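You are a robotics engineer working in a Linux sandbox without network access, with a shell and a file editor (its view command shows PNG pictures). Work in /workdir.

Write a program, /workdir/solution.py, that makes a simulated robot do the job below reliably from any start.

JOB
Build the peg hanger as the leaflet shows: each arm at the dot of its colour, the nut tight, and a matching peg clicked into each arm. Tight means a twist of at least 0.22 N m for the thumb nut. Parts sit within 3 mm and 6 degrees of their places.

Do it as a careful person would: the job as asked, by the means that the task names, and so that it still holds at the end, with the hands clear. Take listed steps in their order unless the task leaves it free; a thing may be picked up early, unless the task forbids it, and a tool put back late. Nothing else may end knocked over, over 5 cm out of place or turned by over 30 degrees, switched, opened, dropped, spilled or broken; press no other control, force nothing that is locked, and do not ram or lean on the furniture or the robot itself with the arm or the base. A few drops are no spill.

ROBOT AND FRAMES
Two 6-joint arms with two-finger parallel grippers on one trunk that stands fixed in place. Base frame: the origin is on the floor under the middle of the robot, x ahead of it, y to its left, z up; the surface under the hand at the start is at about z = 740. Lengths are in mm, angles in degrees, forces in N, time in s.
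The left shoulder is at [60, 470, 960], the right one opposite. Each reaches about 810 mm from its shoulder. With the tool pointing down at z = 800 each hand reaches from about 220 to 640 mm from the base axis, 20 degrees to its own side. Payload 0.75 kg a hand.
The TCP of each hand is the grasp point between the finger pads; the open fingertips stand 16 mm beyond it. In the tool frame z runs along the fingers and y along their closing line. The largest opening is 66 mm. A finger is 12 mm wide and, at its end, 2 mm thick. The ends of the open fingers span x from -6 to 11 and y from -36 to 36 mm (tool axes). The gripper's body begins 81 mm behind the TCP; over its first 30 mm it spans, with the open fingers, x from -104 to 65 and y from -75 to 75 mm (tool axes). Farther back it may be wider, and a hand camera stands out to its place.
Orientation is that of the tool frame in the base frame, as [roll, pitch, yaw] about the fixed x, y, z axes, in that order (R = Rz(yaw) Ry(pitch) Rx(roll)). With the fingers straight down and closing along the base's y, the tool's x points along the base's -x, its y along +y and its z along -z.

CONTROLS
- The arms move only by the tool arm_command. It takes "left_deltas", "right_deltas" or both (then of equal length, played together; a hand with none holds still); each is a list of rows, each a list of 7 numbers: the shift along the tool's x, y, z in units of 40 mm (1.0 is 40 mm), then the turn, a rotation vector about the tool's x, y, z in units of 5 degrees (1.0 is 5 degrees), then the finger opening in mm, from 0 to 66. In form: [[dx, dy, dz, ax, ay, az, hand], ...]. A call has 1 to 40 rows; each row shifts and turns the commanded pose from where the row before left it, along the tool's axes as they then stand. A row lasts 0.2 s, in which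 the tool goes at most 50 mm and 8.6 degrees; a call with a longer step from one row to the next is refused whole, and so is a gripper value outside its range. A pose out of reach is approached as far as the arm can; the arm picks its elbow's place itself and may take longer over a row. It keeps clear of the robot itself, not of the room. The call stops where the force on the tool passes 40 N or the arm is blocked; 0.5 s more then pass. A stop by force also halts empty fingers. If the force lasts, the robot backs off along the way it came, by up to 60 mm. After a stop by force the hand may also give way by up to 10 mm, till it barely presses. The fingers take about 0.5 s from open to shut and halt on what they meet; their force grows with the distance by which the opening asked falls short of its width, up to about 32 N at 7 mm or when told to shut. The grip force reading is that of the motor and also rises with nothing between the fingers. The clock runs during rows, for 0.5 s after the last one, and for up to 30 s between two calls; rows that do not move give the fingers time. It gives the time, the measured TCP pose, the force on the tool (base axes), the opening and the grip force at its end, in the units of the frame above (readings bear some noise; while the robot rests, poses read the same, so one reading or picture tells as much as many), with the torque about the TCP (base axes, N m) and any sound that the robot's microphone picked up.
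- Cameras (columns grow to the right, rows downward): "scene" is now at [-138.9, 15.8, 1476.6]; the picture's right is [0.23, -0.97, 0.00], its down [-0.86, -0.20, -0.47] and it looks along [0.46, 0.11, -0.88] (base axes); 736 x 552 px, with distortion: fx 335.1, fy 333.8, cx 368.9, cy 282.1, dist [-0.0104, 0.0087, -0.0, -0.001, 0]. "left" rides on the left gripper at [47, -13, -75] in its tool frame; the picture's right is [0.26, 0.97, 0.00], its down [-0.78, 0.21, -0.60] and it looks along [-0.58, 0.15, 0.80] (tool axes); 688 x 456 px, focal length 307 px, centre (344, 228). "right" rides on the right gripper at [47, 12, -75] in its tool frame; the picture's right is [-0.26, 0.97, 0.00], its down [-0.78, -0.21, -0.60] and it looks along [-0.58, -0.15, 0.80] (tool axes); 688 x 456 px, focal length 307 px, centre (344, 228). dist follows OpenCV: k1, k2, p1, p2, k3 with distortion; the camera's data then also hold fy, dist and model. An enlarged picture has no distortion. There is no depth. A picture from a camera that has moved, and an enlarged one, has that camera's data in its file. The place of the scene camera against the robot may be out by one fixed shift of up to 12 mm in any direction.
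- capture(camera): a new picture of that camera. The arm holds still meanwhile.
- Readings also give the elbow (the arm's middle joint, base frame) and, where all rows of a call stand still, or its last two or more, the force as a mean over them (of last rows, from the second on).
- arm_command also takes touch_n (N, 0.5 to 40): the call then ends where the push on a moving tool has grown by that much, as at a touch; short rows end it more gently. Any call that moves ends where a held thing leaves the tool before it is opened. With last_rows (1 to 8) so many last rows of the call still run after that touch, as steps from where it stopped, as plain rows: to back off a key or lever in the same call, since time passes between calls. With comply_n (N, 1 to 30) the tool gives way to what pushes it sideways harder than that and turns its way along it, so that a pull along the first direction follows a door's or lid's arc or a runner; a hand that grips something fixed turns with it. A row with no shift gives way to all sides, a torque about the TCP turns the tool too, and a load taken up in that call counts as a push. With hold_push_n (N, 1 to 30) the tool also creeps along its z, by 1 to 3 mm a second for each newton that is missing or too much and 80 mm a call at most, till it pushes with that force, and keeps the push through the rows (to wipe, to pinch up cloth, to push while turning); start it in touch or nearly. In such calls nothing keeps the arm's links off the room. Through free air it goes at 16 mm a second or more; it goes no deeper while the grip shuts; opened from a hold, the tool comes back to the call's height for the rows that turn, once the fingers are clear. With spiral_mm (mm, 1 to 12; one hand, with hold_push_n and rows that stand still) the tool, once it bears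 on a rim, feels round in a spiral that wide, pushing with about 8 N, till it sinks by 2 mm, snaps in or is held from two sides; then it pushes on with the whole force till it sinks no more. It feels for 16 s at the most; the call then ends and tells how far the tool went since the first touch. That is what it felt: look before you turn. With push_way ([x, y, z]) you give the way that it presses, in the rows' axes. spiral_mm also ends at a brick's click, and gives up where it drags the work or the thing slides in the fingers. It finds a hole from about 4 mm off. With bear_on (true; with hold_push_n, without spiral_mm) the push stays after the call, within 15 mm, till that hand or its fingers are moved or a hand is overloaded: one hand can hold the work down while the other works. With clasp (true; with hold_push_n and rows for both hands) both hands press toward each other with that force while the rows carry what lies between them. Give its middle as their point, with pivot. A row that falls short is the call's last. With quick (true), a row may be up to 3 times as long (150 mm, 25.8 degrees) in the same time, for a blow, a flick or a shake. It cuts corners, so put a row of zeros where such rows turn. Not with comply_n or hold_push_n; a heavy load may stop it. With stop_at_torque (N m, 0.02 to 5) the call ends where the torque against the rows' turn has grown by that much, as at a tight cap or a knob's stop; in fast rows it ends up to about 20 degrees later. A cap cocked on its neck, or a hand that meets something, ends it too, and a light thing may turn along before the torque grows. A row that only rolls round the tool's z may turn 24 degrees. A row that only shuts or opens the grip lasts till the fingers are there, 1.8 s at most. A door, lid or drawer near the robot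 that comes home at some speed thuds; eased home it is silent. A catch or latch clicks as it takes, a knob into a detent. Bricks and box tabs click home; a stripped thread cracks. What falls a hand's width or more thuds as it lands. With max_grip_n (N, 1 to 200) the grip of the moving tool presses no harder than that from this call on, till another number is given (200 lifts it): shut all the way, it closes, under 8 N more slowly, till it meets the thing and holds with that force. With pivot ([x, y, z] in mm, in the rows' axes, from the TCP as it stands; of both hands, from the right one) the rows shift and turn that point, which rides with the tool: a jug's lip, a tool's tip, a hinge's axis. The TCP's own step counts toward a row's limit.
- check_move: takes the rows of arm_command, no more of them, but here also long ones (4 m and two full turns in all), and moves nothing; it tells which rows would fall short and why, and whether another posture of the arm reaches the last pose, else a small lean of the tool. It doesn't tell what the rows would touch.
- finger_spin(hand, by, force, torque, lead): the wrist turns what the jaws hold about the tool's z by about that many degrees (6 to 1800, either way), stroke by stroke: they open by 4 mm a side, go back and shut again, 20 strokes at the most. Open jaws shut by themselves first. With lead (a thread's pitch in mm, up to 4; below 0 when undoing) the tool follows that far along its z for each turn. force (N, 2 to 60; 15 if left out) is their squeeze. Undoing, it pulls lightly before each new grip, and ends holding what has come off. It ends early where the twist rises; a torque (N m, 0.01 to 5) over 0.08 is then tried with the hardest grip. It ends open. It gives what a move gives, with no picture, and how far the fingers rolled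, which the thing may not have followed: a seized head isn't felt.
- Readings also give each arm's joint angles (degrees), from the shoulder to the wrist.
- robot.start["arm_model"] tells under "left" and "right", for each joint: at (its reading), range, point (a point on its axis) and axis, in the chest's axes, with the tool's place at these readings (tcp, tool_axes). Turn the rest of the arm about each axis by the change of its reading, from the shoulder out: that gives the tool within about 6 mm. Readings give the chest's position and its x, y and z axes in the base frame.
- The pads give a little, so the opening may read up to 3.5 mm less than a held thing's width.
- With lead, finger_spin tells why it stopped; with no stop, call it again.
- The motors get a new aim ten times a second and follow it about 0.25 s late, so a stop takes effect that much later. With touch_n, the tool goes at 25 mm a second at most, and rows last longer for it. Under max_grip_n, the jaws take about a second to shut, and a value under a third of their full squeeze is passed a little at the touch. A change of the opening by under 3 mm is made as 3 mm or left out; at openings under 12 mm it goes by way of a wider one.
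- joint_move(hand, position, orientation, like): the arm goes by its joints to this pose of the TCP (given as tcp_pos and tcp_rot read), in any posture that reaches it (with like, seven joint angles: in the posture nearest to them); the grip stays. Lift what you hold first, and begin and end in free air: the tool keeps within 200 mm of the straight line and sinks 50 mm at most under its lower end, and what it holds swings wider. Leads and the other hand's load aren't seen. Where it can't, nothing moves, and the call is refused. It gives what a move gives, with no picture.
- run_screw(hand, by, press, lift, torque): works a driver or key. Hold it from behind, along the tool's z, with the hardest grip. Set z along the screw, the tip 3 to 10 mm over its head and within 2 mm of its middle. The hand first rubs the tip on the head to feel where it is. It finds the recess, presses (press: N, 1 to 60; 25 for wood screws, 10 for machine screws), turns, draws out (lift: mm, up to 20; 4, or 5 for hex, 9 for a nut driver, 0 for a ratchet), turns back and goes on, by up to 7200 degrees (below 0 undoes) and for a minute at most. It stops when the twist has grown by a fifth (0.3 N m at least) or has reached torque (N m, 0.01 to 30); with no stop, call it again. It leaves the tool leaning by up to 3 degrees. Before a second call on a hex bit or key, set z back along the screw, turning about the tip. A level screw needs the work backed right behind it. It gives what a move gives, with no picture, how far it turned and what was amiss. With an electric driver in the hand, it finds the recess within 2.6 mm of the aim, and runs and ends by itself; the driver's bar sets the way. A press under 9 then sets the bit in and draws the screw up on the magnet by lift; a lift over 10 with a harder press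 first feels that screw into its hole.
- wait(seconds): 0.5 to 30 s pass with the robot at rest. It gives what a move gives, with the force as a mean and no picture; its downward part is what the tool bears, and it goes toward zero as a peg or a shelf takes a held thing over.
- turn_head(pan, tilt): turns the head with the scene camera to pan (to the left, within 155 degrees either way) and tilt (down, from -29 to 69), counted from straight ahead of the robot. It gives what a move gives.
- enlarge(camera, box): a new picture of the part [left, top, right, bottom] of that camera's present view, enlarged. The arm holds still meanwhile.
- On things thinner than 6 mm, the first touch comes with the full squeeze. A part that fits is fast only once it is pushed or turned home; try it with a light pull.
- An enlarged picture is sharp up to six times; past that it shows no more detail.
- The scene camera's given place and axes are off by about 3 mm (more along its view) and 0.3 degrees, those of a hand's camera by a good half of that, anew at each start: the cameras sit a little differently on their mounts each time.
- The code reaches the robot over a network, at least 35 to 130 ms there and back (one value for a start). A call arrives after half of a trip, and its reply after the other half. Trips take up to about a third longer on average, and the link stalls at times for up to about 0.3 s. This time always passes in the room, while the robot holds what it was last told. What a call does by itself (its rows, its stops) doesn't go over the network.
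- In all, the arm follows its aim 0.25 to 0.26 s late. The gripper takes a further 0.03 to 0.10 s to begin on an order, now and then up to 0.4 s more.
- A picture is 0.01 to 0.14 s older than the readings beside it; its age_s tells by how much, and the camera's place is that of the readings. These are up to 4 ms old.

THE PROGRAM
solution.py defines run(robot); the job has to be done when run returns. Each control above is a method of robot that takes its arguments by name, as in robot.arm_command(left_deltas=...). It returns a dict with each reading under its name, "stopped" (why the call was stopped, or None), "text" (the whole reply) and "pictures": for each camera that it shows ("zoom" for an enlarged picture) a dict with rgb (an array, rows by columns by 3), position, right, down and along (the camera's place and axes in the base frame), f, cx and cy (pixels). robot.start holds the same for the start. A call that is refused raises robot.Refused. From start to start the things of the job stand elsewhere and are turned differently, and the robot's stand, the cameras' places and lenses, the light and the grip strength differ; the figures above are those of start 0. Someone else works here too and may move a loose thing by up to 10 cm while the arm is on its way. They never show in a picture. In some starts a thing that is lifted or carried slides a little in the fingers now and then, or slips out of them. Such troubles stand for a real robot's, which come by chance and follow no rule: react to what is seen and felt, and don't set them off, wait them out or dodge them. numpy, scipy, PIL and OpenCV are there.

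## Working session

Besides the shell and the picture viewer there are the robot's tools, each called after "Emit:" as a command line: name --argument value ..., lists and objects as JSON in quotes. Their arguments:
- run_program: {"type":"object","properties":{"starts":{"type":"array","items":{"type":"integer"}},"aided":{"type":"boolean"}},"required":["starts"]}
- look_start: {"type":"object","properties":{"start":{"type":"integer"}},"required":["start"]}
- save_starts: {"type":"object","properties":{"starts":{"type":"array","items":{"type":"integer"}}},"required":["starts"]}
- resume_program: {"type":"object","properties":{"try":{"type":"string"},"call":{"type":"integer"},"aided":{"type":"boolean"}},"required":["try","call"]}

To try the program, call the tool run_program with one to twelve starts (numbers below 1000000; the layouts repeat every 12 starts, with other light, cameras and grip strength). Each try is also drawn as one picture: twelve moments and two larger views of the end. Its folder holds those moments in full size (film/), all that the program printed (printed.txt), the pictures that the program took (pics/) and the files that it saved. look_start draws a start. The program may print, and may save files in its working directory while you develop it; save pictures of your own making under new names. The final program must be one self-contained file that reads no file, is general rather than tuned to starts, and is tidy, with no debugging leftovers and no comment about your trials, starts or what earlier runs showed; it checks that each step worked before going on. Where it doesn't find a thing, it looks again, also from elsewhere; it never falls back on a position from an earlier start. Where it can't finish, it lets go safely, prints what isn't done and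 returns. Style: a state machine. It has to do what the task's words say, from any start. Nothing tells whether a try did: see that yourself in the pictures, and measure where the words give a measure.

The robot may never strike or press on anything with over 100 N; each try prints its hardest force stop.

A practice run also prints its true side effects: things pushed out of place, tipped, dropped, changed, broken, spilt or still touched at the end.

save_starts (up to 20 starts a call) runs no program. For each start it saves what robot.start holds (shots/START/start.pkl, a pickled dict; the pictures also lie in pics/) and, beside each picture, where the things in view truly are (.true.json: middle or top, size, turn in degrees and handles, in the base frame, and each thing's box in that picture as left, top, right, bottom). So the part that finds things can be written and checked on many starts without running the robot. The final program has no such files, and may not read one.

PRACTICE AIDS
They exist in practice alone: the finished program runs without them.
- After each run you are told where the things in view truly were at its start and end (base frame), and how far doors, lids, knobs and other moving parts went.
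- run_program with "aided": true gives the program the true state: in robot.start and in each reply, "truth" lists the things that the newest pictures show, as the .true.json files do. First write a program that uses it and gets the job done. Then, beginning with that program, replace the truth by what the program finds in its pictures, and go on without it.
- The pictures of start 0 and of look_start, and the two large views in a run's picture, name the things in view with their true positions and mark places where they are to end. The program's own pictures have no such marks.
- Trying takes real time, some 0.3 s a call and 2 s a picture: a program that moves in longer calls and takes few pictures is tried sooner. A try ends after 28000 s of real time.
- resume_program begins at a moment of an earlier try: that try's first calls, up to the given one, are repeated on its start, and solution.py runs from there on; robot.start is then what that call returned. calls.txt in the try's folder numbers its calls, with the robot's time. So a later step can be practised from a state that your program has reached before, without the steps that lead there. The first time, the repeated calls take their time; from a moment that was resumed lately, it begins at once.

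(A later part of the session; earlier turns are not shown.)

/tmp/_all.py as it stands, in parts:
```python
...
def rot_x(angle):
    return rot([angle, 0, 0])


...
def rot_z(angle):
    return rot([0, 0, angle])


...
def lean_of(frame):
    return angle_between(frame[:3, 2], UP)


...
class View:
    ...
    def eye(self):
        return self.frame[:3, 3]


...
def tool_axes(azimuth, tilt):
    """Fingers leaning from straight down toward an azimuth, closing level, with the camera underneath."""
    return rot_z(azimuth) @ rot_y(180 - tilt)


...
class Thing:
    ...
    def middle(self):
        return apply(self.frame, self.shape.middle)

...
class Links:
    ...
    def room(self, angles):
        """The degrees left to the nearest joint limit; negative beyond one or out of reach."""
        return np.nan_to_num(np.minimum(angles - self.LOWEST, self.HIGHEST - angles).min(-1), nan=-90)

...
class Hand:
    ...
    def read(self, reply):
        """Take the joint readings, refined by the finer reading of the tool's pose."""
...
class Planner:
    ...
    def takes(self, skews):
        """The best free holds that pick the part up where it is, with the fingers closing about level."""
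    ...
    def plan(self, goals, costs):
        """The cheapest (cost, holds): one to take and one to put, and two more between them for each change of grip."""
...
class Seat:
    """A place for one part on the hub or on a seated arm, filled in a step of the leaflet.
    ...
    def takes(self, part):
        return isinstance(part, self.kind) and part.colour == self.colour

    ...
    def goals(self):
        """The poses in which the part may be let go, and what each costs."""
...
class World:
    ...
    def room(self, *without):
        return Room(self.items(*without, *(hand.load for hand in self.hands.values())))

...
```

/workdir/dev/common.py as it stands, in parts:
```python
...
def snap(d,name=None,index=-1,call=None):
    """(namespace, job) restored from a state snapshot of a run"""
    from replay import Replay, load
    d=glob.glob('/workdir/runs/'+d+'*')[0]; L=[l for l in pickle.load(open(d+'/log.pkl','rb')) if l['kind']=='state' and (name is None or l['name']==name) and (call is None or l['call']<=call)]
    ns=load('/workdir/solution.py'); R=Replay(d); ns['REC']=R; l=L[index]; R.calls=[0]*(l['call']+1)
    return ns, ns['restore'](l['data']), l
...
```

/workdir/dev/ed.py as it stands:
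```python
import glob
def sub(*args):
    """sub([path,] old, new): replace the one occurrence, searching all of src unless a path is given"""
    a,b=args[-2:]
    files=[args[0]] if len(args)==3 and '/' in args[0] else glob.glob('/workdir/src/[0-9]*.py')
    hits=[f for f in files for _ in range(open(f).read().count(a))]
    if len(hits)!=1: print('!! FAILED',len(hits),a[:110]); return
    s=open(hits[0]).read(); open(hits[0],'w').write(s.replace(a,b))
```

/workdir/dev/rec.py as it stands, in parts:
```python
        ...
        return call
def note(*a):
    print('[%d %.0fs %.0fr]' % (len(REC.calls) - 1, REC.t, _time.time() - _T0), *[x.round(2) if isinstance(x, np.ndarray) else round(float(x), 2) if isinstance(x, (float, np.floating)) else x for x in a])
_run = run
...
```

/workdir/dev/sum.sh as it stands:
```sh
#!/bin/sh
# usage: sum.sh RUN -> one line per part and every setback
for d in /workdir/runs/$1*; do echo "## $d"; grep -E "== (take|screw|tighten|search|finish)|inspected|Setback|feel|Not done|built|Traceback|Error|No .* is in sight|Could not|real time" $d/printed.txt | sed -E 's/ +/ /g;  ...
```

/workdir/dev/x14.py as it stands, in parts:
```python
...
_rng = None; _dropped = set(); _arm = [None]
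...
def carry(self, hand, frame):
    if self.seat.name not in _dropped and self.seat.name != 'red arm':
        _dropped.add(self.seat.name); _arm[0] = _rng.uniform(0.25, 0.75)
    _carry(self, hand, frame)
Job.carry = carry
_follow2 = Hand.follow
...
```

```bash
cd /workdir/dev; python3 - <<'EOF'
s=open('rec.py').read()
s=s.replace("""    print('[%d %.0fs %.0fr]' %""","""    _trace('[%d %.0fs %.0fr]' %""")
s=s.replace("def note(*a):","""import builtins as _b
def _trace(*a):
    if type(REC).__name__ != 'Recorder': return _b.print(*a)
    with open('trace.txt', 'a') as f: _b.print(*a, file=f)
def print(*a):
    _b.print(*[str(x)[:110] for x in a])
    if type(REC).__name__ == 'Recorder': _trace(*a)
def note(*a):""")
open('rec.py','w').write(s)
s=open('x14.py').read()
s=s.replace("_arm[0] = _rng.uniform(0.25, 0.75)\n","_arm[0] = _rng.uniform(0.25, 0.75)\n        for p in self.world.loose: p.spare = getattr(p, 'spare', False) or (self.seat.takes(p) and p is not self.part)\n")
s+="_takes = Seat.takes\nSeat.takes = lambda seat, part: _takes(seat, part) and not getattr(part, 'spare', False)\n"
open('x14.py','w').write(s)
EOF
for d in ../runs/0[23]*; do [ -f $d/trace.txt ] || cp $d/printed.txt $d/trace.txt; done; sed -i 's/printed.txt/trace.txt/' sum.sh lg.sh; sed -i 's/== (take|screw|tighten|search|finish)/DROP|== (take|screw|tighten|search|finish)/' sum.sh
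cat > z1.py <<'EOF'
from common import *
import time
for run in ('033_start3','033_start4','033_start5'):
    ns,job,l=snap(run,'finish'); w=job.world
    for p in w.loose:
        if isinstance(p,ns['Peg']) and lean_of(p.frame)>30:
            P=ns['Planner'](job.hands,w.room(p),p)
            for seat in [s for s in w.seats if s.takes(p)]:
                t=time.time(); c,holds=P.plan(*seat.goals()); print(run,p.name,p.middle.round(),len(P.takes(P.SKEWS)),round(c,1),holds and [ns['_desc'](h) for h in holds],round(time.time()-t,1))
EOF
sh mk.sh trace.py; python3 z1.py; cat > e.py <<'EOF'
from ed import sub
sub("airs = [rot_z(turn) @ rot_x(lean) @ rot_z(spin) for turn in (0,) for lean, spin in ((0, 0), *itertools.product((35, 70), range(0, 360, 90)))]",
    "airs = [np.eye(3)] + [rot_x(lean) @ rot_z(spin) for lean in (35, 70) for spin in range(0, 360, 90)]")
sub("tool_axes(azimuth + flip, tilt), width, cost, precise=tilt <= 90, swivel=40)\n", "tool_axes(azimuth + flip, tilt), width, cost,\n                  precise=tilt <= 90, swivel=40)\n")
EOF
python3 e.py; sh mk.sh trace.py x14.py
```

```text
033_start3 green peg [ 635. -204.  749.] 0 inf None 0.7
033_start4 green peg [ 656. -139.  748.] 10 19.7 ['R(0,32 az27 t37 b45) skew42', 'R(0,32 az97 t118 b80)', 'L(0,50 az-82 t61 b87)', 'L(0,50 az-38 t54 b39)'] 0.5
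033_start4 green peg [590. -29. 823.] 12 9.3 ['R(0,32 az38 t39^ b51) skew16', 'R(0,32 az36 t54 b42)'] 0.6
033_start4 red peg [ 621. -185.  748.] 22 15.2 ['R(0,20 az2 t23 b47) skew40', 'R(0,20 az59 t44 b79)', 'L(0,41 az-88 t72 b95)', 'L(0,41 az-91 t29 b54)'] 0.7
033_start5 green peg [ 504. -140.  748.] 0 inf None 0.8
033_start5 red peg [492.  53. 823.] 47 18.2 ['R(0,20 az79 t48 b51) skew42', 'R(0,20 az118 t104 b61)', 'L(0,41 az-105 t59^ b80)', 'L(0,41 az-91 t9 b55)'] 0.9
```

Emit:
run_program --starts '[4,5,7,9,3,6,8,10]'

```text
start 4: the program ran to its end; ended at 283 s after 214 calls; force stops 0; side effects: none; picture: runs/034_start4/film.png
truly, at the start (base frame, mm): hanger arm middle [589.0, 242.0, 749.0], turned 0.0 degrees; hanger arm middle [398.0, 206.0, 749.0], turned -156.0 degrees; hanger arm middle [474.0, 429.0, 749.0], turned -83.0 degrees; hanger arm middle [653.0, 320.0, 749.0], turned 21.0 degrees; hanger arm middle [460.0, 302.0, 749.0], turned -21.0 degrees; hanger arm middle [535.0, 398.0, 749.0], turned 73.0 degrees; hanger arm middle [631.0, 179.0, 749.0], turned -176.0 degrees; hanger arm middle [496.0, 207.0, 749.0], turned -65.0 degrees; clamping disc middle [326.0, -124.0, 744.0], turned 106.0 degrees; swivel peg middle [514.0, -318.0, 785.0], turned -123.0 degrees; swivel peg middle [535.0, -388.0, 785.0], turned -123.0 degrees; swivel peg middle [565.0, -237.0, 785.0], turned -123.0 degrees; swivel peg middle [587.0, -308.0, 785.0], turned -123.0 degrees; swivel peg middle [613.0, -267.0, 785.0], turned -123.0 degrees; swivel peg middle [539.0, -277.0, 785.0], turned -123.0 degrees; swivel peg middle [561.0, -348.0, 785.0], turned -123.0 degrees
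truly, at the end (base frame, mm): hanger arm middle [589.0, 242.0, 749.0], turned 0.0 degrees; hanger arm middle [398.0, 206.0, 749.0], turned -156.0 degrees; hanger arm middle [595.0, 1.0, 828.0], turned 2.0 degrees; hanger arm middle [653.0, 320.0, 749.0], turned 21.0 degrees; hanger arm middle [520.0, 74.0, 828.0], turned 88.0 degrees; hanger arm middle [535.0, 398.0, 749.0], turned 73.0 degrees; hanger arm middle [631.0, 179.0, 749.0], turned -176.0 degrees; hanger arm middle [496.0, 207.0, 749.0], turned -65.0 degrees; clamping disc middle [326.0, -124.0, 744.0], turned 106.0 degrees; swivel peg middle [522.0, 115.0, 863.0], turned 89.0 degrees; swivel peg middle [534.0, -389.0, 785.0], turned -122.0 degrees; swivel peg middle [616.0, -224.0, 747.0], turned 69.0 degrees; swivel peg middle [586.0, -308.0, 785.0], turned -122.0 degrees; swivel peg middle [612.0, -267.0, 785.0], turned -122.0 degrees; swivel peg middle [539.0, -278.0, 785.0], turned -122.0 degrees; swivel peg middle [560.0, -348.0, 785.0], turned -122.0 degrees
Setback: dropped on purpose
Setback: dropped on purpose
Setback: the green peg is not where it was
Setback: dropped on purpose
Setback: the red peg has slipped in the left hand
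No green peg is in sight and within reach.
No green peg is in sight and within reach.
Not done: green peg (step 6)
real time 921

start 5: the program ran to its end; ended at 172 s after 112 calls; force stops 0; side effects: none; picture: runs/034_start5/film.png
truly, at the start (base frame, mm): hanger arm middle [660.0, 255.0, 749.0], turned -21.0 degrees; hanger arm middle [471.0, 271.0, 749.0], turned -96.0 degrees; hanger arm middle [440.0, 451.0, 749.0], turned -15.0 degrees; hanger arm middle [635.0, 353.0, 749.0], turned -11.0 degrees; hanger arm middle [510.0, 361.0, 749.0], turned -4.0 degrees; hanger arm middle [618.0, 448.0, 749.0], turned 31.0 degrees; hanger arm middle [560.0, 258.0, 749.0], turned 121.0 degrees; hanger arm middle [304.0, 355.0, 749.0], turned -19.0 degrees; clamping disc middle [300.0, -142.0, 744.0], turned 105.0 degrees; swivel peg middle [524.0, -203.0, 785.0], turned -101.0 degrees; swivel peg middle [569.0, -261.0, 785.0], turned -101.0 degrees; swivel peg middle [543.0, -108.0, 785.0], turned -101.0 degrees; swivel peg middle [588.0, -167.0, 785.0], turned -101.0 degrees; swivel peg middle [598.0, -120.0, 785.0], turned -101.0 degrees; swivel peg middle [533.0, -155.0, 785.0], turned -101.0 degrees; swivel peg middle [579.0, -214.0, 785.0], turned -101.0 degrees
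truly, at the end (base frame, mm): hanger arm middle [660.0, 255.0, 749.0], turned -21.0 degrees; hanger arm middle [471.0, 271.0, 749.0], turned -96.0 degrees; hanger arm middle [475.0, 389.0, 749.0], turned 19.0 degrees; hanger arm middle [635.0, 353.0, 749.0], turned -11.0 degrees; hanger arm middle [510.0, 361.0, 749.0], turned -4.0 degrees; hanger arm middle [618.0, 448.0, 749.0], turned 31.0 degrees; hanger arm middle [560.0, 258.0, 749.0], turned 121.0 degrees; hanger arm middle [304.0, 355.0, 749.0], turned -19.0 degrees; clamping disc middle [300.0, -142.0, 744.0], turned 105.0 degrees; swivel peg middle [524.0, -203.0, 785.0], turned -101.0 degrees; swivel peg middle [569.0, -261.0, 785.0], turned -101.0 degrees; swivel peg middle [543.0, -108.0, 785.0], turned -101.0 degrees; swivel peg middle [588.0, -167.0, 785.0], turned -101.0 degrees; swivel peg middle [598.0, -120.0, 785.0], turned -101.0 degrees; swivel peg middle [533.0, -155.0, 785.0], turned -101.0 degrees; swivel peg middle [579.0, -214.0, 785.0], turned -101.0 degrees
Setback: dropped on purpose
Setback: the left hand missed the green arm
Setback: the left hand missed the green arm
Setback: the left hand missed the green arm
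Setback: the green arm is not where it was
Setback: the left hand missed the green arm
Setback: the green arm is not where it was
Setback: the green arm is not where it was
Not done: green arm (step 2), red arm (step 2), green peg (step 6), red peg (step 6)
real time 344

start 7: the program ran to its end; ended at 365 s after 228 calls; force stops 0; side effects: none; picture: runs/034_start7/film.png
truly, at the start (base frame, mm): hanger arm middle [578.0, 228.0, 749.0], turned 180.0 degrees; hanger arm middle [394.0, 164.0, 749.0], turned -5.0 degrees; hanger arm middle [401.0, 406.0, 749.0], turned -138.0 degrees; hanger arm middle [623.0, 284.0, 749.0], turned 13.0 degrees; hanger arm middle [442.0, 283.0, 749.0], turned 3.0 degrees; hanger arm middle [587.0, 420.0, 749.0], turned -40.0 degrees; hanger arm middle [723.0, 195.0, 749.0], turned -5.0 degrees; hanger arm middle [443.0, 245.0, 749.0], turned -1.0 degrees; clamping disc middle [295.0, -51.0, 744.0], turned 170.0 degrees; swivel peg middle [489.0, -268.0, 785.0], turned -101.0 degrees; swivel peg middle [535.0, -327.0, 785.0], turned -101.0 degrees; swivel peg middle [508.0, -174.0, 785.0], turned -101.0 degrees; swivel peg middle [554.0, -232.0, 785.0], turned -101.0 degrees; swivel peg middle [563.0, -185.0, 785.0], turned -101.0 degrees; swivel peg middle [499.0, -221.0, 785.0], turned -101.0 degrees; swivel peg middle [544.0, -279.0, 785.0], turned -101.0 degrees
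truly, at the end (base frame, mm): hanger arm middle [519.0, 74.0, 828.0], turned 91.0 degrees; hanger arm middle [394.0, 164.0, 749.0], turned -5.0 degrees; hanger arm middle [595.0, 2.0, 828.0], turned 1.0 degrees; hanger arm middle [625.0, 286.0, 749.0], turned 11.0 degrees; hanger arm middle [442.0, 283.0, 749.0], turned 3.0 degrees; hanger arm middle [587.0, 420.0, 749.0], turned -40.0 degrees; hanger arm middle [723.0, 195.0, 749.0], turned -5.0 degrees; hanger arm middle [443.0, 245.0, 749.0], turned -1.0 degrees; clamping disc middle [295.0, -51.0, 744.0], turned 170.0 degrees; swivel peg middle [304.0, 119.0, 747.0], turned 150.0 degrees; swivel peg middle [533.0, -327.0, 785.0], turned -101.0 degrees; swivel peg middle [653.0, -101.0, 748.0], turned -106.0 degrees; swivel peg middle [552.0, -233.0, 785.0], turned -101.0 degrees; swivel peg middle [561.0, -186.0, 785.0], turned -101.0 degrees; swivel peg middle [497.0, -222.0, 785.0], turned -101.0 degrees; swivel peg middle [542.0, -280.0, 785.0], turned -101.0 degrees
Setback: dropped on purpose
Setback: dropped on purpose
Setback: dropped on purpose
Setback: the red peg is not where it was
Setback: the red peg is not where it was
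Setback: the red peg is not where it was
Setback: the red peg is not where it was
Setback: the red peg is not where it was
Setback: the left hand missed the red peg
Not done: green peg (step 6), red peg (step 6)
real time 1259

start 9: the program ran to its end; ended at 306 s after 253 calls; force stops 0; side effects: none; picture: runs/034_start9/film.png
truly, at the start (base frame, mm): hanger arm middle [639.0, 242.0, 749.0], turned 0.0 degrees; hanger arm middle [480.0, 196.0, 749.0], turned 178.0 degrees; hanger arm middle [307.0, 302.0, 749.0], turned 92.0 degrees; hanger arm middle [666.0, 281.0, 749.0], turned 6.0 degrees; hanger arm middle [570.0, 354.0, 749.0], turned 95.0 degrees; hanger arm middle [694.0, 378.0, 749.0], turned 62.0 degrees; hanger arm middle [613.0, 157.0, 749.0], turned 55.0 degrees; hanger arm middle [410.0, 113.0, 749.0], turned -11.0 degrees; clamping disc middle [403.0, -116.0, 744.0], turned 172.0 degrees; swivel peg middle [561.0, -294.0, 785.0], turned -103.0 degrees; swivel peg middle [605.0, -353.0, 785.0], turned -103.0 degrees; swivel peg middle [582.0, -201.0, 785.0], turned -103.0 degrees; swivel peg middle [626.0, -260.0, 785.0], turned -103.0 degrees; swivel peg middle [636.0, -213.0, 785.0], turned -103.0 degrees; swivel peg middle [571.0, -248.0, 785.0], turned -103.0 degrees; swivel peg middle [616.0, -307.0, 785.0], turned -103.0 degrees
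truly, at the end (base frame, mm): hanger arm middle [639.0, 242.0, 749.0], turned 0.0 degrees; hanger arm middle [480.0, 196.0, 749.0], turned 178.0 degrees; hanger arm middle [645.0, 4.0, 828.0], turned 3.0 degrees; hanger arm middle [666.0, 281.0, 749.0], turned 6.0 degrees; hanger arm middle [569.0, 75.0, 828.0], turned 90.0 degrees; hanger arm middle [694.0, 378.0, 749.0], turned 62.0 degrees; hanger arm middle [613.0, 157.0, 749.0], turned 55.0 degrees; hanger arm middle [410.0, 113.0, 749.0], turned -11.0 degrees; clamping disc middle [403.0, -116.0, 744.0], turned 172.0 degrees; swivel peg middle [560.0, -294.0, 785.0], turned -103.0 degrees; swivel peg middle [604.0, -353.0, 785.0], turned -103.0 degrees; swivel peg middle [581.0, -200.0, 785.0], turned -103.0 degrees; swivel peg middle [625.0, -259.0, 785.0], turned -103.0 degrees; swivel peg middle [568.0, 116.0, 863.0], turned 92.0 degrees; swivel peg middle [570.0, -247.0, 785.0], turned -103.0 degrees; swivel peg middle [686.0, 6.0, 863.0], turned -38.0 degrees
Setback: dropped on purpose
Setback: dropped on purpose
Setback: the right hand missed the green peg
Setback: dropped on purpose
The peg hanger is built.
real time 1117

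start 3: the program ran to its end; ended at 147 s after 104 calls; force stops 0; side effects: none; picture: runs/034_start3/film.png
truly, at the start (base frame, mm): hanger arm middle [583.0, 184.0, 749.0], turned -2.0 degrees; hanger arm middle [361.0, 14.0, 749.0], turned 28.0 degrees; hanger arm middle [269.0, 269.0, 749.0], turned -166.0 degrees; hanger arm middle [495.0, 293.0, 749.0], turned -5.0 degrees; hanger arm middle [459.0, 234.0, 749.0], turned 1.0 degrees; hanger arm middle [742.0, 320.0, 749.0], turned -141.0 degrees; hanger arm middle [522.0, 95.0, 749.0], turned -24.0 degrees; hanger arm middle [366.0, 127.0, 749.0], turned 8.0 degrees; clamping disc middle [371.0, -255.0, 744.0], turned 102.0 degrees; swivel peg middle [536.0, -281.0, 785.0], turned -89.0 degrees; swivel peg middle [593.0, -328.0, 785.0], turned -89.0 degrees; swivel peg middle [534.0, -185.0, 785.0], turned -89.0 degrees; swivel peg middle [591.0, -232.0, 785.0], turned -89.0 degrees; swivel peg middle [590.0, -184.0, 785.0], turned -89.0 degrees; swivel peg middle [535.0, -233.0, 785.0], turned -89.0 degrees; swivel peg middle [592.0, -280.0, 785.0], turned -89.0 degrees
truly, at the end (base frame, mm): hanger arm middle [583.0, 184.0, 749.0], turned -2.0 degrees; hanger arm middle [361.0, 14.0, 749.0], turned 28.0 degrees; hanger arm middle [269.0, 269.0, 749.0], turned -166.0 degrees; hanger arm middle [495.0, 293.0, 749.0], turned -5.0 degrees; hanger arm middle [520.0, 24.0, 828.0], turned 90.0 degrees; hanger arm middle [742.0, 320.0, 749.0], turned -141.0 degrees; hanger arm middle [533.0, 88.0, 747.0], turned 10.0 degrees; hanger arm middle [366.0, 127.0, 749.0], turned 8.0 degrees; clamping disc middle [371.0, -255.0, 744.0], turned 102.0 degrees; swivel peg middle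 [536.0, -281.0, 785.0], turned -89.0 degrees; swivel peg middle [593.0, -328.0, 785.0], turned -89.0 degrees; swivel peg middle [534.0, -185.0, 785.0], turned -89.0 degrees; swivel peg middle [591.0, -232.0, 785.0], turned -89.0 degrees; swivel peg middle [590.0, -184.0, 785.0], turned -89.0 degrees; swivel peg middle [535.0, -233.0, 785.0], turned -89.0 degrees; swivel peg middle [592.0, -280.0, 785.0], turned -89.0 degrees
Setback: the green arm is not where it was
Setback: the green arm is not where it was
Setback: dropped on purpose
No green arm is in sight and within reach.
No green arm is in sight and within reach.
Not done: green arm (step 2), green peg (step 6), red peg (step 6)
real time 307

start 6: the program ran to its end; ended at 346 s after 267 calls; force stops 0; side effects: none; picture: runs/034_start6/film.png
truly, at the start (base frame, mm): hanger arm middle [623.0, 200.0, 749.0], turned -2.0 degrees; hanger arm middle [337.0, 63.0, 749.0], turned 91.0 degrees; hanger arm middle [323.0, 292.0, 749.0], turned -16.0 degrees; hanger arm middle [586.0, 246.0, 749.0], turned 0.0 degrees; hanger arm middle [443.0, 270.0, 749.0], turned 22.0 degrees; hanger arm middle [498.0, 368.0, 749.0], turned -149.0 degrees; hanger arm middle [469.0, 100.0, 749.0], turned 139.0 degrees; hanger arm middle [416.0, 202.0, 749.0], turned -14.0 degrees; clamping disc middle [738.0, -294.0, 744.0], turned -58.0 degrees; swivel peg middle [508.0, -340.0, 785.0], turned -99.0 degrees; swivel peg middle [556.0, -395.0, 785.0], turned -99.0 degrees; swivel peg middle [522.0, -245.0, 785.0], turned -99.0 degrees; swivel peg middle [570.0, -301.0, 785.0], turned -99.0 degrees; swivel peg middle [578.0, -253.0, 785.0], turned -99.0 degrees; swivel peg middle [515.0, -292.0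, 785.0], turned -99.0 degrees; swivel peg middle [563.0, -348.0, 785.0], turned -99.0 degrees
truly, at the end (base frame, mm): hanger arm middle [623.0, 200.0, 749.0], turned -2.0 degrees; hanger arm middle [337.0, 63.0, 749.0], turned 91.0 degrees; hanger arm middle [323.0, 292.0, 749.0], turned -16.0 degrees; hanger arm middle [586.0, 246.0, 749.0], turned 0.0 degrees; hanger arm middle [523.0, -124.0, 828.0], turned -87.0 degrees; hanger arm middle [498.0, 368.0, 749.0], turned -149.0 degrees; hanger arm middle [595.0, -45.0, 828.0], turned 5.0 degrees; hanger arm middle [416.0, 202.0, 749.0], turned -14.0 degrees; clamping disc middle [738.0, -294.0, 744.0], turned -58.0 degrees; swivel peg middle [548.0, -288.0, 767.0], turned -45.0 degrees; swivel peg middle [555.0, -395.0, 785.0], turned -99.0 degrees; swivel peg middle [522.0, -244.0, 785.0], turned -99.0 degrees; swivel peg middle [570.0, -301.0, 785.0], turned -116.0 degrees; swivel peg middle [577.0, -252.0, 785.0], turned -102.0 degrees; swivel peg middle [515.0, -292.0, 785.0], turned -91.0 degrees; swivel peg middle [636.0, -41.0, 863.0], turned -25.0 degrees
Setback: dropped on purpose
Setback: dropped on purpose
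Setback: dropped on purpose
No red peg is in sight and within reach.
No red peg is in sight and within reach.
Not done: red peg (step 6)
real time 1091

start 8: the program ran to its end; ended at 386 s after 281 calls; force stops 0; side effects: none; picture: runs/034_start8/film.png
truly, at the start (base frame, mm): hanger arm middle [623.0, 267.0, 749.0], turned 18.0 degrees; hanger arm middle [517.0, 198.0, 749.0], turned -8.0 degrees; hanger arm middle [558.0, 397.0, 749.0], turned -14.0 degrees; hanger arm middle [639.0, 344.0, 749.0], turned 0.0 degrees; hanger arm middle [376.0, 259.0, 749.0], turned -11.0 degrees; hanger arm middle [779.0, 431.0, 749.0], turned 169.0 degrees; hanger arm middle [717.0, 276.0, 749.0], turned 93.0 degrees; hanger arm middle [484.0, 325.0, 749.0], turned -2.0 degrees; clamping disc middle [386.0, -56.0, 744.0], turned 113.0 degrees; swivel peg middle [547.0, -271.0, 785.0], turned -119.0 degrees; swivel peg middle [573.0, -340.0, 785.0], turned -119.0 degrees; swivel peg middle [593.0, -186.0, 785.0], turned -119.0 degrees; swivel peg middle [619.0, -256.0, 785.0], turned -119.0 degrees; swivel peg middle [642.0, -213.0, 785.0], turned -119.0 degrees; swivel peg middle [570.0, -229.0, 785.0], turned -119.0 degrees; swivel peg middle [596.0, -298.0, 785.0], turned -119.0 degrees
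truly, at the end (base frame, mm): hanger arm middle [623.0, 267.0, 749.0], turned 18.0 degrees; hanger arm middle [517.0, 198.0, 749.0], turned -8.0 degrees; hanger arm middle [645.0, 54.0, 828.0], turned 4.0 degrees; hanger arm middle [639.0, 344.0, 749.0], turned 0.0 degrees; hanger arm middle [572.0, -24.0, 828.0], turned -88.0 degrees; hanger arm middle [779.0, 431.0, 749.0], turned 169.0 degrees; hanger arm middle [717.0, 276.0, 749.0], turned 93.0 degrees; hanger arm middle [484.0, 325.0, 749.0], turned -2.0 degrees; clamping disc middle [386.0, -56.0, 744.0], turned 113.0 degrees; swivel peg middle [573.0, -65.0, 863.0], turned -90.0 degrees; swivel peg middle [572.0, -339.0, 785.0], turned -119.0 degrees; swivel peg middle [593.0, -186.0, 785.0], turned -119.0 degrees; swivel peg middle [619.0, -255.0, 785.0], turned -119.0 degrees; swivel peg middle [642.0, -213.0, 785.0], turned -119.0 degrees; swivel peg middle [570.0, -228.0, 785.0], turned -119.0 degrees; swivel peg middle [646.0, -27.0, 825.0], turned -158.0 degrees
Setback: the green arm is not where it was
Setback: dropped on purpose
Setback: dropped on purpose
Setback: dropped on purpose
No green peg is in sight and within reach.
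No green peg is in sight and within reach.
Not done: green peg (step 6)
real time 1212

start 10: the program ran to its end; ended at 576 s after 404 calls; force stops 0; side effects: none; picture: runs/034_start10/film.png
truly, at the start (base frame, mm): hanger arm middle [662.0, 282.0, 749.0], turned -71.0 degrees; hanger arm middle [538.0, 157.0, 749.0], turned 154.0 degrees; hanger arm middle [533.0, 402.0, 749.0], turned 122.0 degrees; hanger arm middle [765.0, 321.0, 749.0], turned 86.0 degrees; hanger arm middle [528.0, 292.0, 749.0], turned 13.0 degrees; hanger arm middle [679.0, 412.0, 749.0], turned -127.0 degrees; hanger arm middle [676.0, 182.0, 749.0], turned -154.0 degrees; hanger arm middle [404.0, 124.0, 749.0], turned -13.0 degrees; clamping disc middle [329.0, -182.0, 744.0], turned -34.0 degrees; swivel peg middle [553.0, -293.0, 785.0], turned -101.0 degrees; swivel peg middle [598.0, -351.0, 785.0], turned -101.0 degrees; swivel peg middle [571.0, -199.0, 785.0], turned -101.0 degrees; swivel peg middle [617.0, -257.0, 785.0], turned -101.0 degrees; swivel peg middle [626.0, -210.0, 785.0], turned -101.0 degrees; swivel peg middle [562.0, -246.0, 785.0], turned -101.0 degrees; swivel peg middle [608.0, -304.0, 785.0], turned -101.0 degrees
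truly, at the end (base frame, mm): hanger arm middle [662.0, 282.0, 749.0], turned -71.0 degrees; hanger arm middle [538.0, 158.0, 749.0], turned 154.0 degrees; hanger arm middle [644.0, -1.0, 828.0], turned -2.0 degrees; hanger arm middle [765.0, 321.0, 749.0], turned 86.0 degrees; hanger arm middle [570.0, -74.0, 828.0], turned -90.0 degrees; hanger arm middle [679.0, 412.0, 749.0], turned -127.0 degrees; hanger arm middle [676.0, 182.0, 749.0], turned -154.0 degrees; hanger arm middle [404.0, 124.0, 749.0], turned -13.0 degrees; clamping disc middle [329.0, -182.0, 744.0], turned -34.0 degrees; swivel peg middle [569.0, -115.0, 863.0], turned 89.0 degrees; swivel peg middle [598.0, -350.0, 785.0], turned -101.0 degrees; swivel peg middle [712.0, -89.0, 748.0], turned -100.0 degrees; swivel peg middle [617.0, -256.0, 785.0], turned -101.0 degrees; swivel peg middle [627.0, -209.0, 785.0], turned -101.0 degrees; swivel peg middle [562.0, -245.0, 785.0], turned -101.0 degrees; swivel peg middle [608.0, -303.0, 785.0], turned -101.0 degrees
Setback: dropped on purpose
Setback: the left hand cannot reach that far
Setback: the green arm sits too askew in the right hand
Setback: the green arm sits too askew in the right hand
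Setback: the green arm sits too askew in the right hand
Setback: dropped on purpose
Setback: dropped on purpose
No green peg is in sight and within reach.
No green peg is in sight and within reach.
Not done: green peg (step 6)
real time 2223
```

```bash
cd /workdir; sh dev/sum.sh 034 | cut -c1-200
```

```text
## /workdir/runs/034_start10

[31 46s 85r] green arm 0 L(53,7 -158 t0 b75) L(53,7 -60 t0 b57) R(3,12 119 t58 b81) R(3,12 0 t58 b27)
[41 62s 106r] DROP at [475. 142.63 875.26] 12 20
Setback: dropped on purpose
[48 69s 119r] green arm 0 L(53,7 -87 t30 b74) L(53,7 -160 t29 b90) L(3,12 -160 t58 b63) L(3,12 0 t62 b28)
[60 88s 148r] green arm 0 L(3,12 -160 t58 b63) L(3,12 0 t62 b28) feel feel
Setback: the left hand cannot reach that far
[109 168s 481r] green arm 0 R(3,12 -59 t49 b39) R(3,12 0 t53 b23) feel
Setback: the green arm sits too askew in the right hand
[142 227s 739r] green arm 0 R(3,12 -59 t58 b67) R(3,12 0 t58 b27) feel
Setback: the green arm sits too askew in the right hand
[186 279s 981r] green arm 0 R(3,12 -59 t56 b69) R(3,12 0 t60 b29) feel
Setback: the green arm sits too askew in the right hand
[232 346s 1318r] green arm 0 R(53,7 120 t0 b89) R(53,7 80 t0 b75) L(3,12 -100 t56 b89) L(3,12 0 t60 b26)
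[247 369s 1455r] green arm 0 L(3,12 -100 t56 b89) L(3,12 0 t60 b26) feel  -> gap -0.09 off 0.31
[276 416s 1721r] red arm -90 L(53,7 14 t0 b67) L(53,7 -80 t0 b88) R(53,7 99 t40 b57) R(53,7 89 t40 b40)
[288 438s 1830r] red arm -90 R(53,7 99 t40 b57) R(53,7 89 t40 b40)  -> gap -0.14 off 0.74
[317 466s 1970r] green peg -2 R(0,41 -11 t61 b84) R(0,41 35 t61 b25)
[324 480s 2028r] DROP at [607.78 -120.68 878.01] 11 19
Setback: dropped on purpose
[331 488s 2044r] red peg -92 R(0,20 -11 t29 b88) R(0,20 -1 t29 b52)
[341 502s 2065r] DROP at [570.44 -191.03 891.98] 10 14
Setback: dropped on purpose
[348 510s 2082r] red peg -92 R(0,32 86 t37^ b93) R(0,32 88 t54 b56)  -> gap -0.47 off 0.4
No green peg is in sight and within reach.
[384 547s 2164r] == search
No green peg is in sight and within reach.
[404 575s 2223r] == finish
Not done: green peg (step 6)
real time 2223
## /workdir/runs/034_start3

[31 45s 88r] green arm 0 L(28,7 -165 t29^ b102) L(28,7 -114 t52^ b68) R(53,7 105 t45 b81) R(53,7 39 t0 b112)
Setback: the green arm is not where it was
[37 59s 108r] green arm 0 L(28,7 104 t0 b119) L(28,7 -119 t45 b64) R(53,7 32 t48^ b83) R(53,7 -140 t19^ b93)
Setback: the green arm is not where it was
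[43 70s 127r] green arm 0 L(3,12 -24 t23 b78) L(3,12 -59 t24 b57) R(38,7 -59 t40 b57) R(38,7 0 t40 b37)
[50 81s 146r] DROP at [542.47 102.06 883.81] 8 26
Setback: dropped on purpose
[57 88s 161r] red arm 90 L(53,7 -179 t29^ b42) L(53,7 -89 t30^ b39)  -> gap 0.01 off 0.48
No green arm is in sight and within reach.
[84 118s 229r] == search
No green arm is in sight and within reach.
[104 146s 307r] == finish
Not done: green arm (step 2), green peg (step 6), red peg (step 6)
real time 307
## /workdir/runs/034_start4

[31 45s 82r] green arm 0 L(3,12 -83 t58 b88) L(3,12 0 t58 b44)
[39 58s 99r] DROP at [490.02 400.79 821.09] 8 29
Setback: dropped on purpose
[46 64s 111r] green arm 0 L(3,12 -124 t35 b54) L(3,12 0 t40 b27) feel  -> gap -0.12 off 0.31
[77 99s 197r] red arm 90 L(53,7 158 t30^ b52) L(53,7 -90 t30^ b53)  -> gap -0.07 off 0.71
[102 127s 310r] green peg 2 R(0,41 -33 t54 b73) R(0,41 39 t54 b37)
[110 141s 370r] DROP at [567.75 -197.87 860.22] 9 20
Setback: dropped on purpose
[117 151s 407r] green peg 2 R(0,50 57 t54 b86) R(0,50 39 t54 b36)
Setback: the green peg is not where it was
[123 158s 428r] red peg 90 R(0,41 -33 t75 b98) R(0,41 67 t76 b51)
[130 175s 470r] DROP at [399.52 -84.42 864.48] 21 36
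Setback: dropped on purpose
[137 183s 499r] red peg 90 L(0,41 1 t33^ b52) L(0,41 0 t54 b81)
Setback: the red peg has slipped in the left hand
[159 220s 653r] red peg 89 L(0,32 161 t15^ b82) L(0,32 -90 t76 b73)  -> gap -0.23 off 0.23
No green peg is in sight and within reach.
[194 254s 823r] == search
No green peg is in sight and within reach.
[214 283s 921r] == finish
Not done: green peg (step 6)
real time 921
## /workdir/runs/034_start5

[31 46s 88r] green arm -1 L(53,7 -106 t0 b98) L(53,7 -100 t0 b55) L(53,7 -100 t40 b88) L(53,7 0 t40 b47)
[41 60s 108r] DROP at [474.45 381.81 835.97] 7 20
Setback: dropped on purpose
[48 67s 123r] green arm -1 L(28,7 -160 t17^ b65) L(28,7 -95 t133 b79) R(53,7 105 t45 b81) R(53,7 39 t0 b102)
Setback: the left hand missed the green arm
[59 83s 150r] green arm -1 L(28,7 7 t12 b95) L(28,7 -95 t133^ b71) R(53,7 90 t45 b63) R(53,7 59 t9 b59)
Setback: the left hand missed the green arm
[73 101s 177r] green arm -1 L(28,7 17 t42 b115) skew8 L(28,7 -110 t119^ b79) R(66,7 29 t45 b65) R(66,7 59 t9 b64)
Setback: the left hand missed the green arm
[85 121s 213r] green arm -1 L(28,7 -154 t34^ b54) L(28,7 -114 t127 b68) R(53,7 105 t45 b81) R(53,7 39 t0 b102)
Setback: the green arm is not where it was
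[91 133s 241r] green arm -1 L(28,7 -1 t11^ b100) L(28,7 -95 t133 b70) R(53,7 90 t45 b63) R(53,7 59 t9 b59)
Setback: the left hand missed the green arm
[102 150s 282r] green arm -1 L(66,7 -126 t48 b67) skew28 L(66,7 -5 t120^ b77) R(38,7 92 t48 b67) R(38,7 59 t19 b76)
Setback: the green arm is not where it was
[108 160s 310r] green arm -1 L(66,7 -92 t23^ b94) skew31 L(66,7 -95 t133 b83) R(38,7 105 t45 b78) R(38,7 39 t0 b99)
Setback: the green arm is not where it was
[110 166s 326r] == finish
Not done: green arm (step 2), red arm (step 2), green peg (step 6), red peg (step 6)
real time 344
## /workdir/runs/034_start6

[31 46s 89r] green arm 0 L(53,7 -41 t19 b75) L(53,7 -80 t19 b64) R(38,7 100 t40 b102) R(38,7 0 t40 b41)
[38 58s 109r] DROP at [434.21 64.53 906.28] 10 18
Setback: dropped on purpose
[45 65s 124r] green arm 0 L(28,7 -54 t0 b66) L(28,7 -15 t45 b64) R(53,7 125 t52 b66) R(53,7 59 t29 b57)
[71 104s 205r] green arm 0 L(53,7 -120 t9 b93) L(53,7 59 t9 b99) R(38,7 59 t40 b50) R(38,7 0 t40 b41)
[86 130s 262r] green arm 0 R(38,7 59 t40 b50) R(38,7 0 t40 b41) feel  -> gap -0.16 off 0.57
[116 176s 467r] red arm -88 L(53,7 85 t0 b88) L(53,7 -100 t0 b89) R(53,7 80 t29 b56) R(53,7 91 t29 b61)
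[131 200s 538r] red arm -88 R(53,7 80 t29 b56) R(53,7 91 t29 b61) feel  -> gap 0.03 off 0.37
[175 241s 696r] green peg 5 R(0,50 82 t69 b74) R(0,50 5 t69 b47)
[185 253s 736r] DROP at [545.21 -332.76 900.7 ] 10 31
Setback: dropped on purpose
[192 259s 762r] green peg 5 R(0,41 150 t4^ b31) R(0,41 65 t83 b53)  -> gap -0.36 off 0.05
[230 295s 921r] red peg -87 R(0,20 -8 t9 b88) R(0,20 2 t9 b56)
[240 309s 967r] DROP at [515.55 -307.06 873.56] 8 14
Setback: dropped on purpose
No red peg is in sight and within reach.
[247 316s 991r] == search
No red peg is in sight and within reach.
[267 345s 1091r] == finish
Not done: red peg (step 6)
real time 1091
## /workdir/runs/034_start7

[31 48s 89r] green arm 0 L(3,12 -137 t57 b59) L(3,12 0 t58 b45)
[38 65s 117r] DROP at [624.48 238.76 890.66] 25 36
Setback: dropped on purpose
[45 73s 137r] green arm 0 L(28,7 -36 t2 b74) L(28,7 -89 t135 b71) R(53,7 75 t45 b75) R(53,7 40 t9 b89)
[70 116s 289r] green arm 0 R(53,7 40 t0 b79) R(53,7 -59 t0 b103) R(3,12 -59 t58 b77) R(3,12 0 t58 b44)
[83 136s 377r] green arm 0 R(3,12 -59 t58 b77) R(3,12 0 t58 b44) feel  -> gap -0.11 off 0.82
[111 182s 573r] red arm 91 L(53,7 0 t30 b76) L(53,7 -89 t29 b53)  -> gap -0.03 off 0.42
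[141 213s 705r] green peg 0 R(0,41 -11 t54 b89) R(0,41 37 t54 b35)
[151 230s 758r] DROP at [559.82 -90.56 891.36] 11 18
Setback: dropped on purpose
[158 240s 793r] red peg 91 R(0,32 79 t54 b97) R(0,32 53 t54 b37)
[166 252s 831r] DROP at [507.48 -244.97 890.93] 8 20
Setback: dropped on purpose
[173 258s 853r] red peg 91 R(0,32 -6 t15^ b97) R(0,32 31 t75 b46)
Setback: the red peg is not where it was
[179 270s 885r] red peg 91 R(0,20 172 t10 b75) R(0,20 59 t32 b66) L(0,41 -98 t71 b86) L(0,41 1 t20 b54)
Setback: the red peg is not where it was
[185 282s 912r] red peg 91 R(0,20 -7 t37^ b106) R(0,20 53 t54 b37)
Setback: the red peg is not where it was
[191 294s 949r] red peg 91 R(0,50 -6 t15^ b101) R(0,50 68 t76 b49)
Setback: the red peg is not where it was
[197 306s 997r] red peg 91 R(0,32 172 t10 b78) R(0,32 59 t32 b62) L(0,50 -119 t49^ b59) L(0,50 -88 t20 b48)
Setback: the red peg is not where it was
[203 318s 1042r] red peg 91 R(0,50 158 t34 b66) skew14 R(0,50 85 t101 b86) L(0,20 -86 t80 b96) L(0,20 -88 t61 b74)
Setback: the left hand missed the red peg
[219 345s 1193r] == finish
Not done: green peg (step 6), red peg (step 6)
real time 1259
## /workdir/runs/034_start8

[31 44s 87r] green arm 0 L(53,7 -82 t0 b62) L(53,7 -120 t0 b66) L(3,12 -120 t58 b65) L(3,12 0 t58 b45)
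Setback: the green arm is not where it was
[37 56s 105r] green arm 0 L(53,7 -12 t30 b81) L(53,7 59 t29 b82) L(3,12 59 t58 b57) L(3,12 0 t58 b45)
[45 67s 123r] DROP at [565.9 310.14 800.01] 8 20
Setback: dropped on purpose
[52 74s 138r] green arm 0 L(28,7 28 t3 b55) L(28,7 -89 t135 b70) R(53,7 75 t45 b75) R(53,7 59 t9 b85)
[78 120s 232r] green arm 0 R(53,7 59 t0 b73) R(53,7 -100 t0 b103) L(3,12 -100 t58 b60) L(3,12 0 t58 b45)
[93 148s 323r] green arm 0 L(3,12 -100 t58 b60) L(3,12 0 t58 b45)  -> gap -0.04 off 0.38
[122 177s 438r] red arm -91 L(53,7 -95 t0 b99) L(53,7 -59 t0 b73) R(53,7 120 t49 b64) R(53,7 89 t49 b33)
[137 199s 522r] red arm -91 R(53,7 120 t49 b64) R(53,7 89 t49 b33)  -> gap -0.17 off 0.37
[166 226s 623r] green peg -3 R(0,41 -29 t38 b74) R(0,41 59 t38 b74) L(0,20 -120 t69 b62) L(0,20 -48 t69 b36)
[187 258s 759r] DROP at [632.17 11.83 915.15] 8 12
Setback: dropped on purpose
[194 266s 787r] red peg -90 R(0,20 -29 t45 b85) R(0,20 0 t45 b53)
[201 278s 827r] DROP at [548.83 -272.28 804.54] 4 14
Setback: dropped on purpose
[213 298s 892r] red peg -90 L(0,20 92 t26 b64) L(0,20 -60 t44 b79) R(0,41 120 t31^ b51) R(0,41 0 t38 b44)  -> gap -0.42 off 0.18
No green peg is in sight and within reach.
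[261 357s 1110r] == search
No green peg is in sight and within reach.
[281 385s 1212r] == finish
Not done: green peg (step 6)
real time 1212
## /workdir/runs/034_start9

[31 45s 86r] green arm 0 L(53,7 149 t0 b120) L(53,7 -80 t0 b102) R(3,12 100 t58 b62) R(3,12 0 t58 b26)
[38 57s 103r] DROP at [314.28 261.8 793. ] 6 10
Setback: dropped on purpose
[45 65s 116r] green arm 0 L(53,7 103 t29^ b95) L(53,7 99 t30^ b76) R(3,12 100 t58 b62) R(3,12 0 t58 b26)
[57 86s 151r] green arm 0 R(3,12 100 t58 b62) R(3,12 0 t58 b26)  -> gap -0.15 off 0.23
[84 114s 239r] red arm 90 L(53,7 -85 t39 b67) L(53,7 -89 t40 b37)  -> gap -0.18 off 0.26
[111 139s 337r] green peg 3 R(0,41 -13 t38 b78) R(0,41 59 t38 b73) L(0,20 -120 t69 b62) L(0,20 -49 t69 b24)
[130 167s 482r] DROP at [534.37 -26.54 921.41] 5 12
Setback: dropped on purpose
[137 175s 511r] green peg 3 R(0,20 113 t21^ b24) skew40 R(0,20 47 t69 b25)
Setback: the right hand missed the green peg
[148 193s 560r] green peg 3 R(0,41 77 t16^ b42) skew15 R(0,41 47 t83 b33)  -> gap -0.19 off 0.1
[186 231s 765r] red peg 91 R(0,41 -13 t38 b57) R(0,41 59 t38 b73) L(0,20 -120 t69 b62) L(0,20 1 t69 b76)
[207 262s 886r] DROP at [376.35 73.57 850.53] 8 28
Setback: dropped on purpose
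[214 269s 918r] red peg 91 L(0,20 124 t1^ b56) L(0,20 -88 t90 b57)  -> gap -0.32 off 0.27
[253 305s 1117r] == finish
The peg hanger is built.
real time 1117
```

```bash
cd /workdir; ls; ls dev | head -100; wc -l src/*.py; ls runs 2>/dev/null | tail -20
```

```text
__pycache__
dev
m1.png
m2.png
m3.png
m_scene.png
pics
runs
shots
solution.py
src
src_v1
src_v2
src_v3
src_v4
start0
_res.py
a1.py
a2.py
a3.py
a4.py
a5.py
a6.py
a7.py
ba0.py
base0.py
cal_arm.py
cal_arm2.py
cal_arm3.py
cal_hub.py
cal_hub2.py
cal_nut.py
cal_peg.py
cal_peg2.py
cal_peg3.py
cal_peg4.py
col0.py
common.py
crop.py
dry.py
e.py
e1.py
e10.py
e2.py
e3.py
e4.py
e5.py
e6.py
e7.py
e8.py
e9.py
ed.py
fr0.py
fr1.py
fr2.py
fr3.py
fr4.py
fr5.py
fr6.py
g1.py
kin1.py
kin1b.py
kin2.py
kin3.py
kin4.py
lg.sh
mk.sh
mkres.py
mont.py
pics.py
rec.py
replay.py
rp.py
show.py
sum.sh
sx0.pkl
t1.py
t2.py
trace.py
v12.py
v13.py
v14.py
v15.py
v16.py
v17.py
v18.py
v19.py
v20.py
v21.py
v22.py
v23.py
v24.py
v25.py
w1.py
w2.py
w3.py
w4.py
w5.py
w6.py
w7.py
x0.py
x1.py
x10.py
x11.py
x12.py
x13.py
x14.py
x2.py
x3.py
x4.py
x5.py
x6.py
x7.py
x8.py
x9.py
y1.py
   123 src/00_head.py
   349 src/10_vision.py
    63 src/15_gripper.py
   189 src/20_parts.py
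    33 src/25_room.py
    81 src/30_links.py
   131 src/35_finding.py
   281 src/40_hand.py
    79 src/45_eyes.py
   240 src/50_planning.py
   164 src/60_world.py
   450 src/70_job.py
  2183 total
031_start25
031_start26
031_start32
031_start34
032_start38
032_start44
032_start46
032_start47
033_start3
033_start4
033_start5
033_start6
034_start10
034_start3
034_start4
034_start5
034_start6
034_start7
034_start8
034_start9
```

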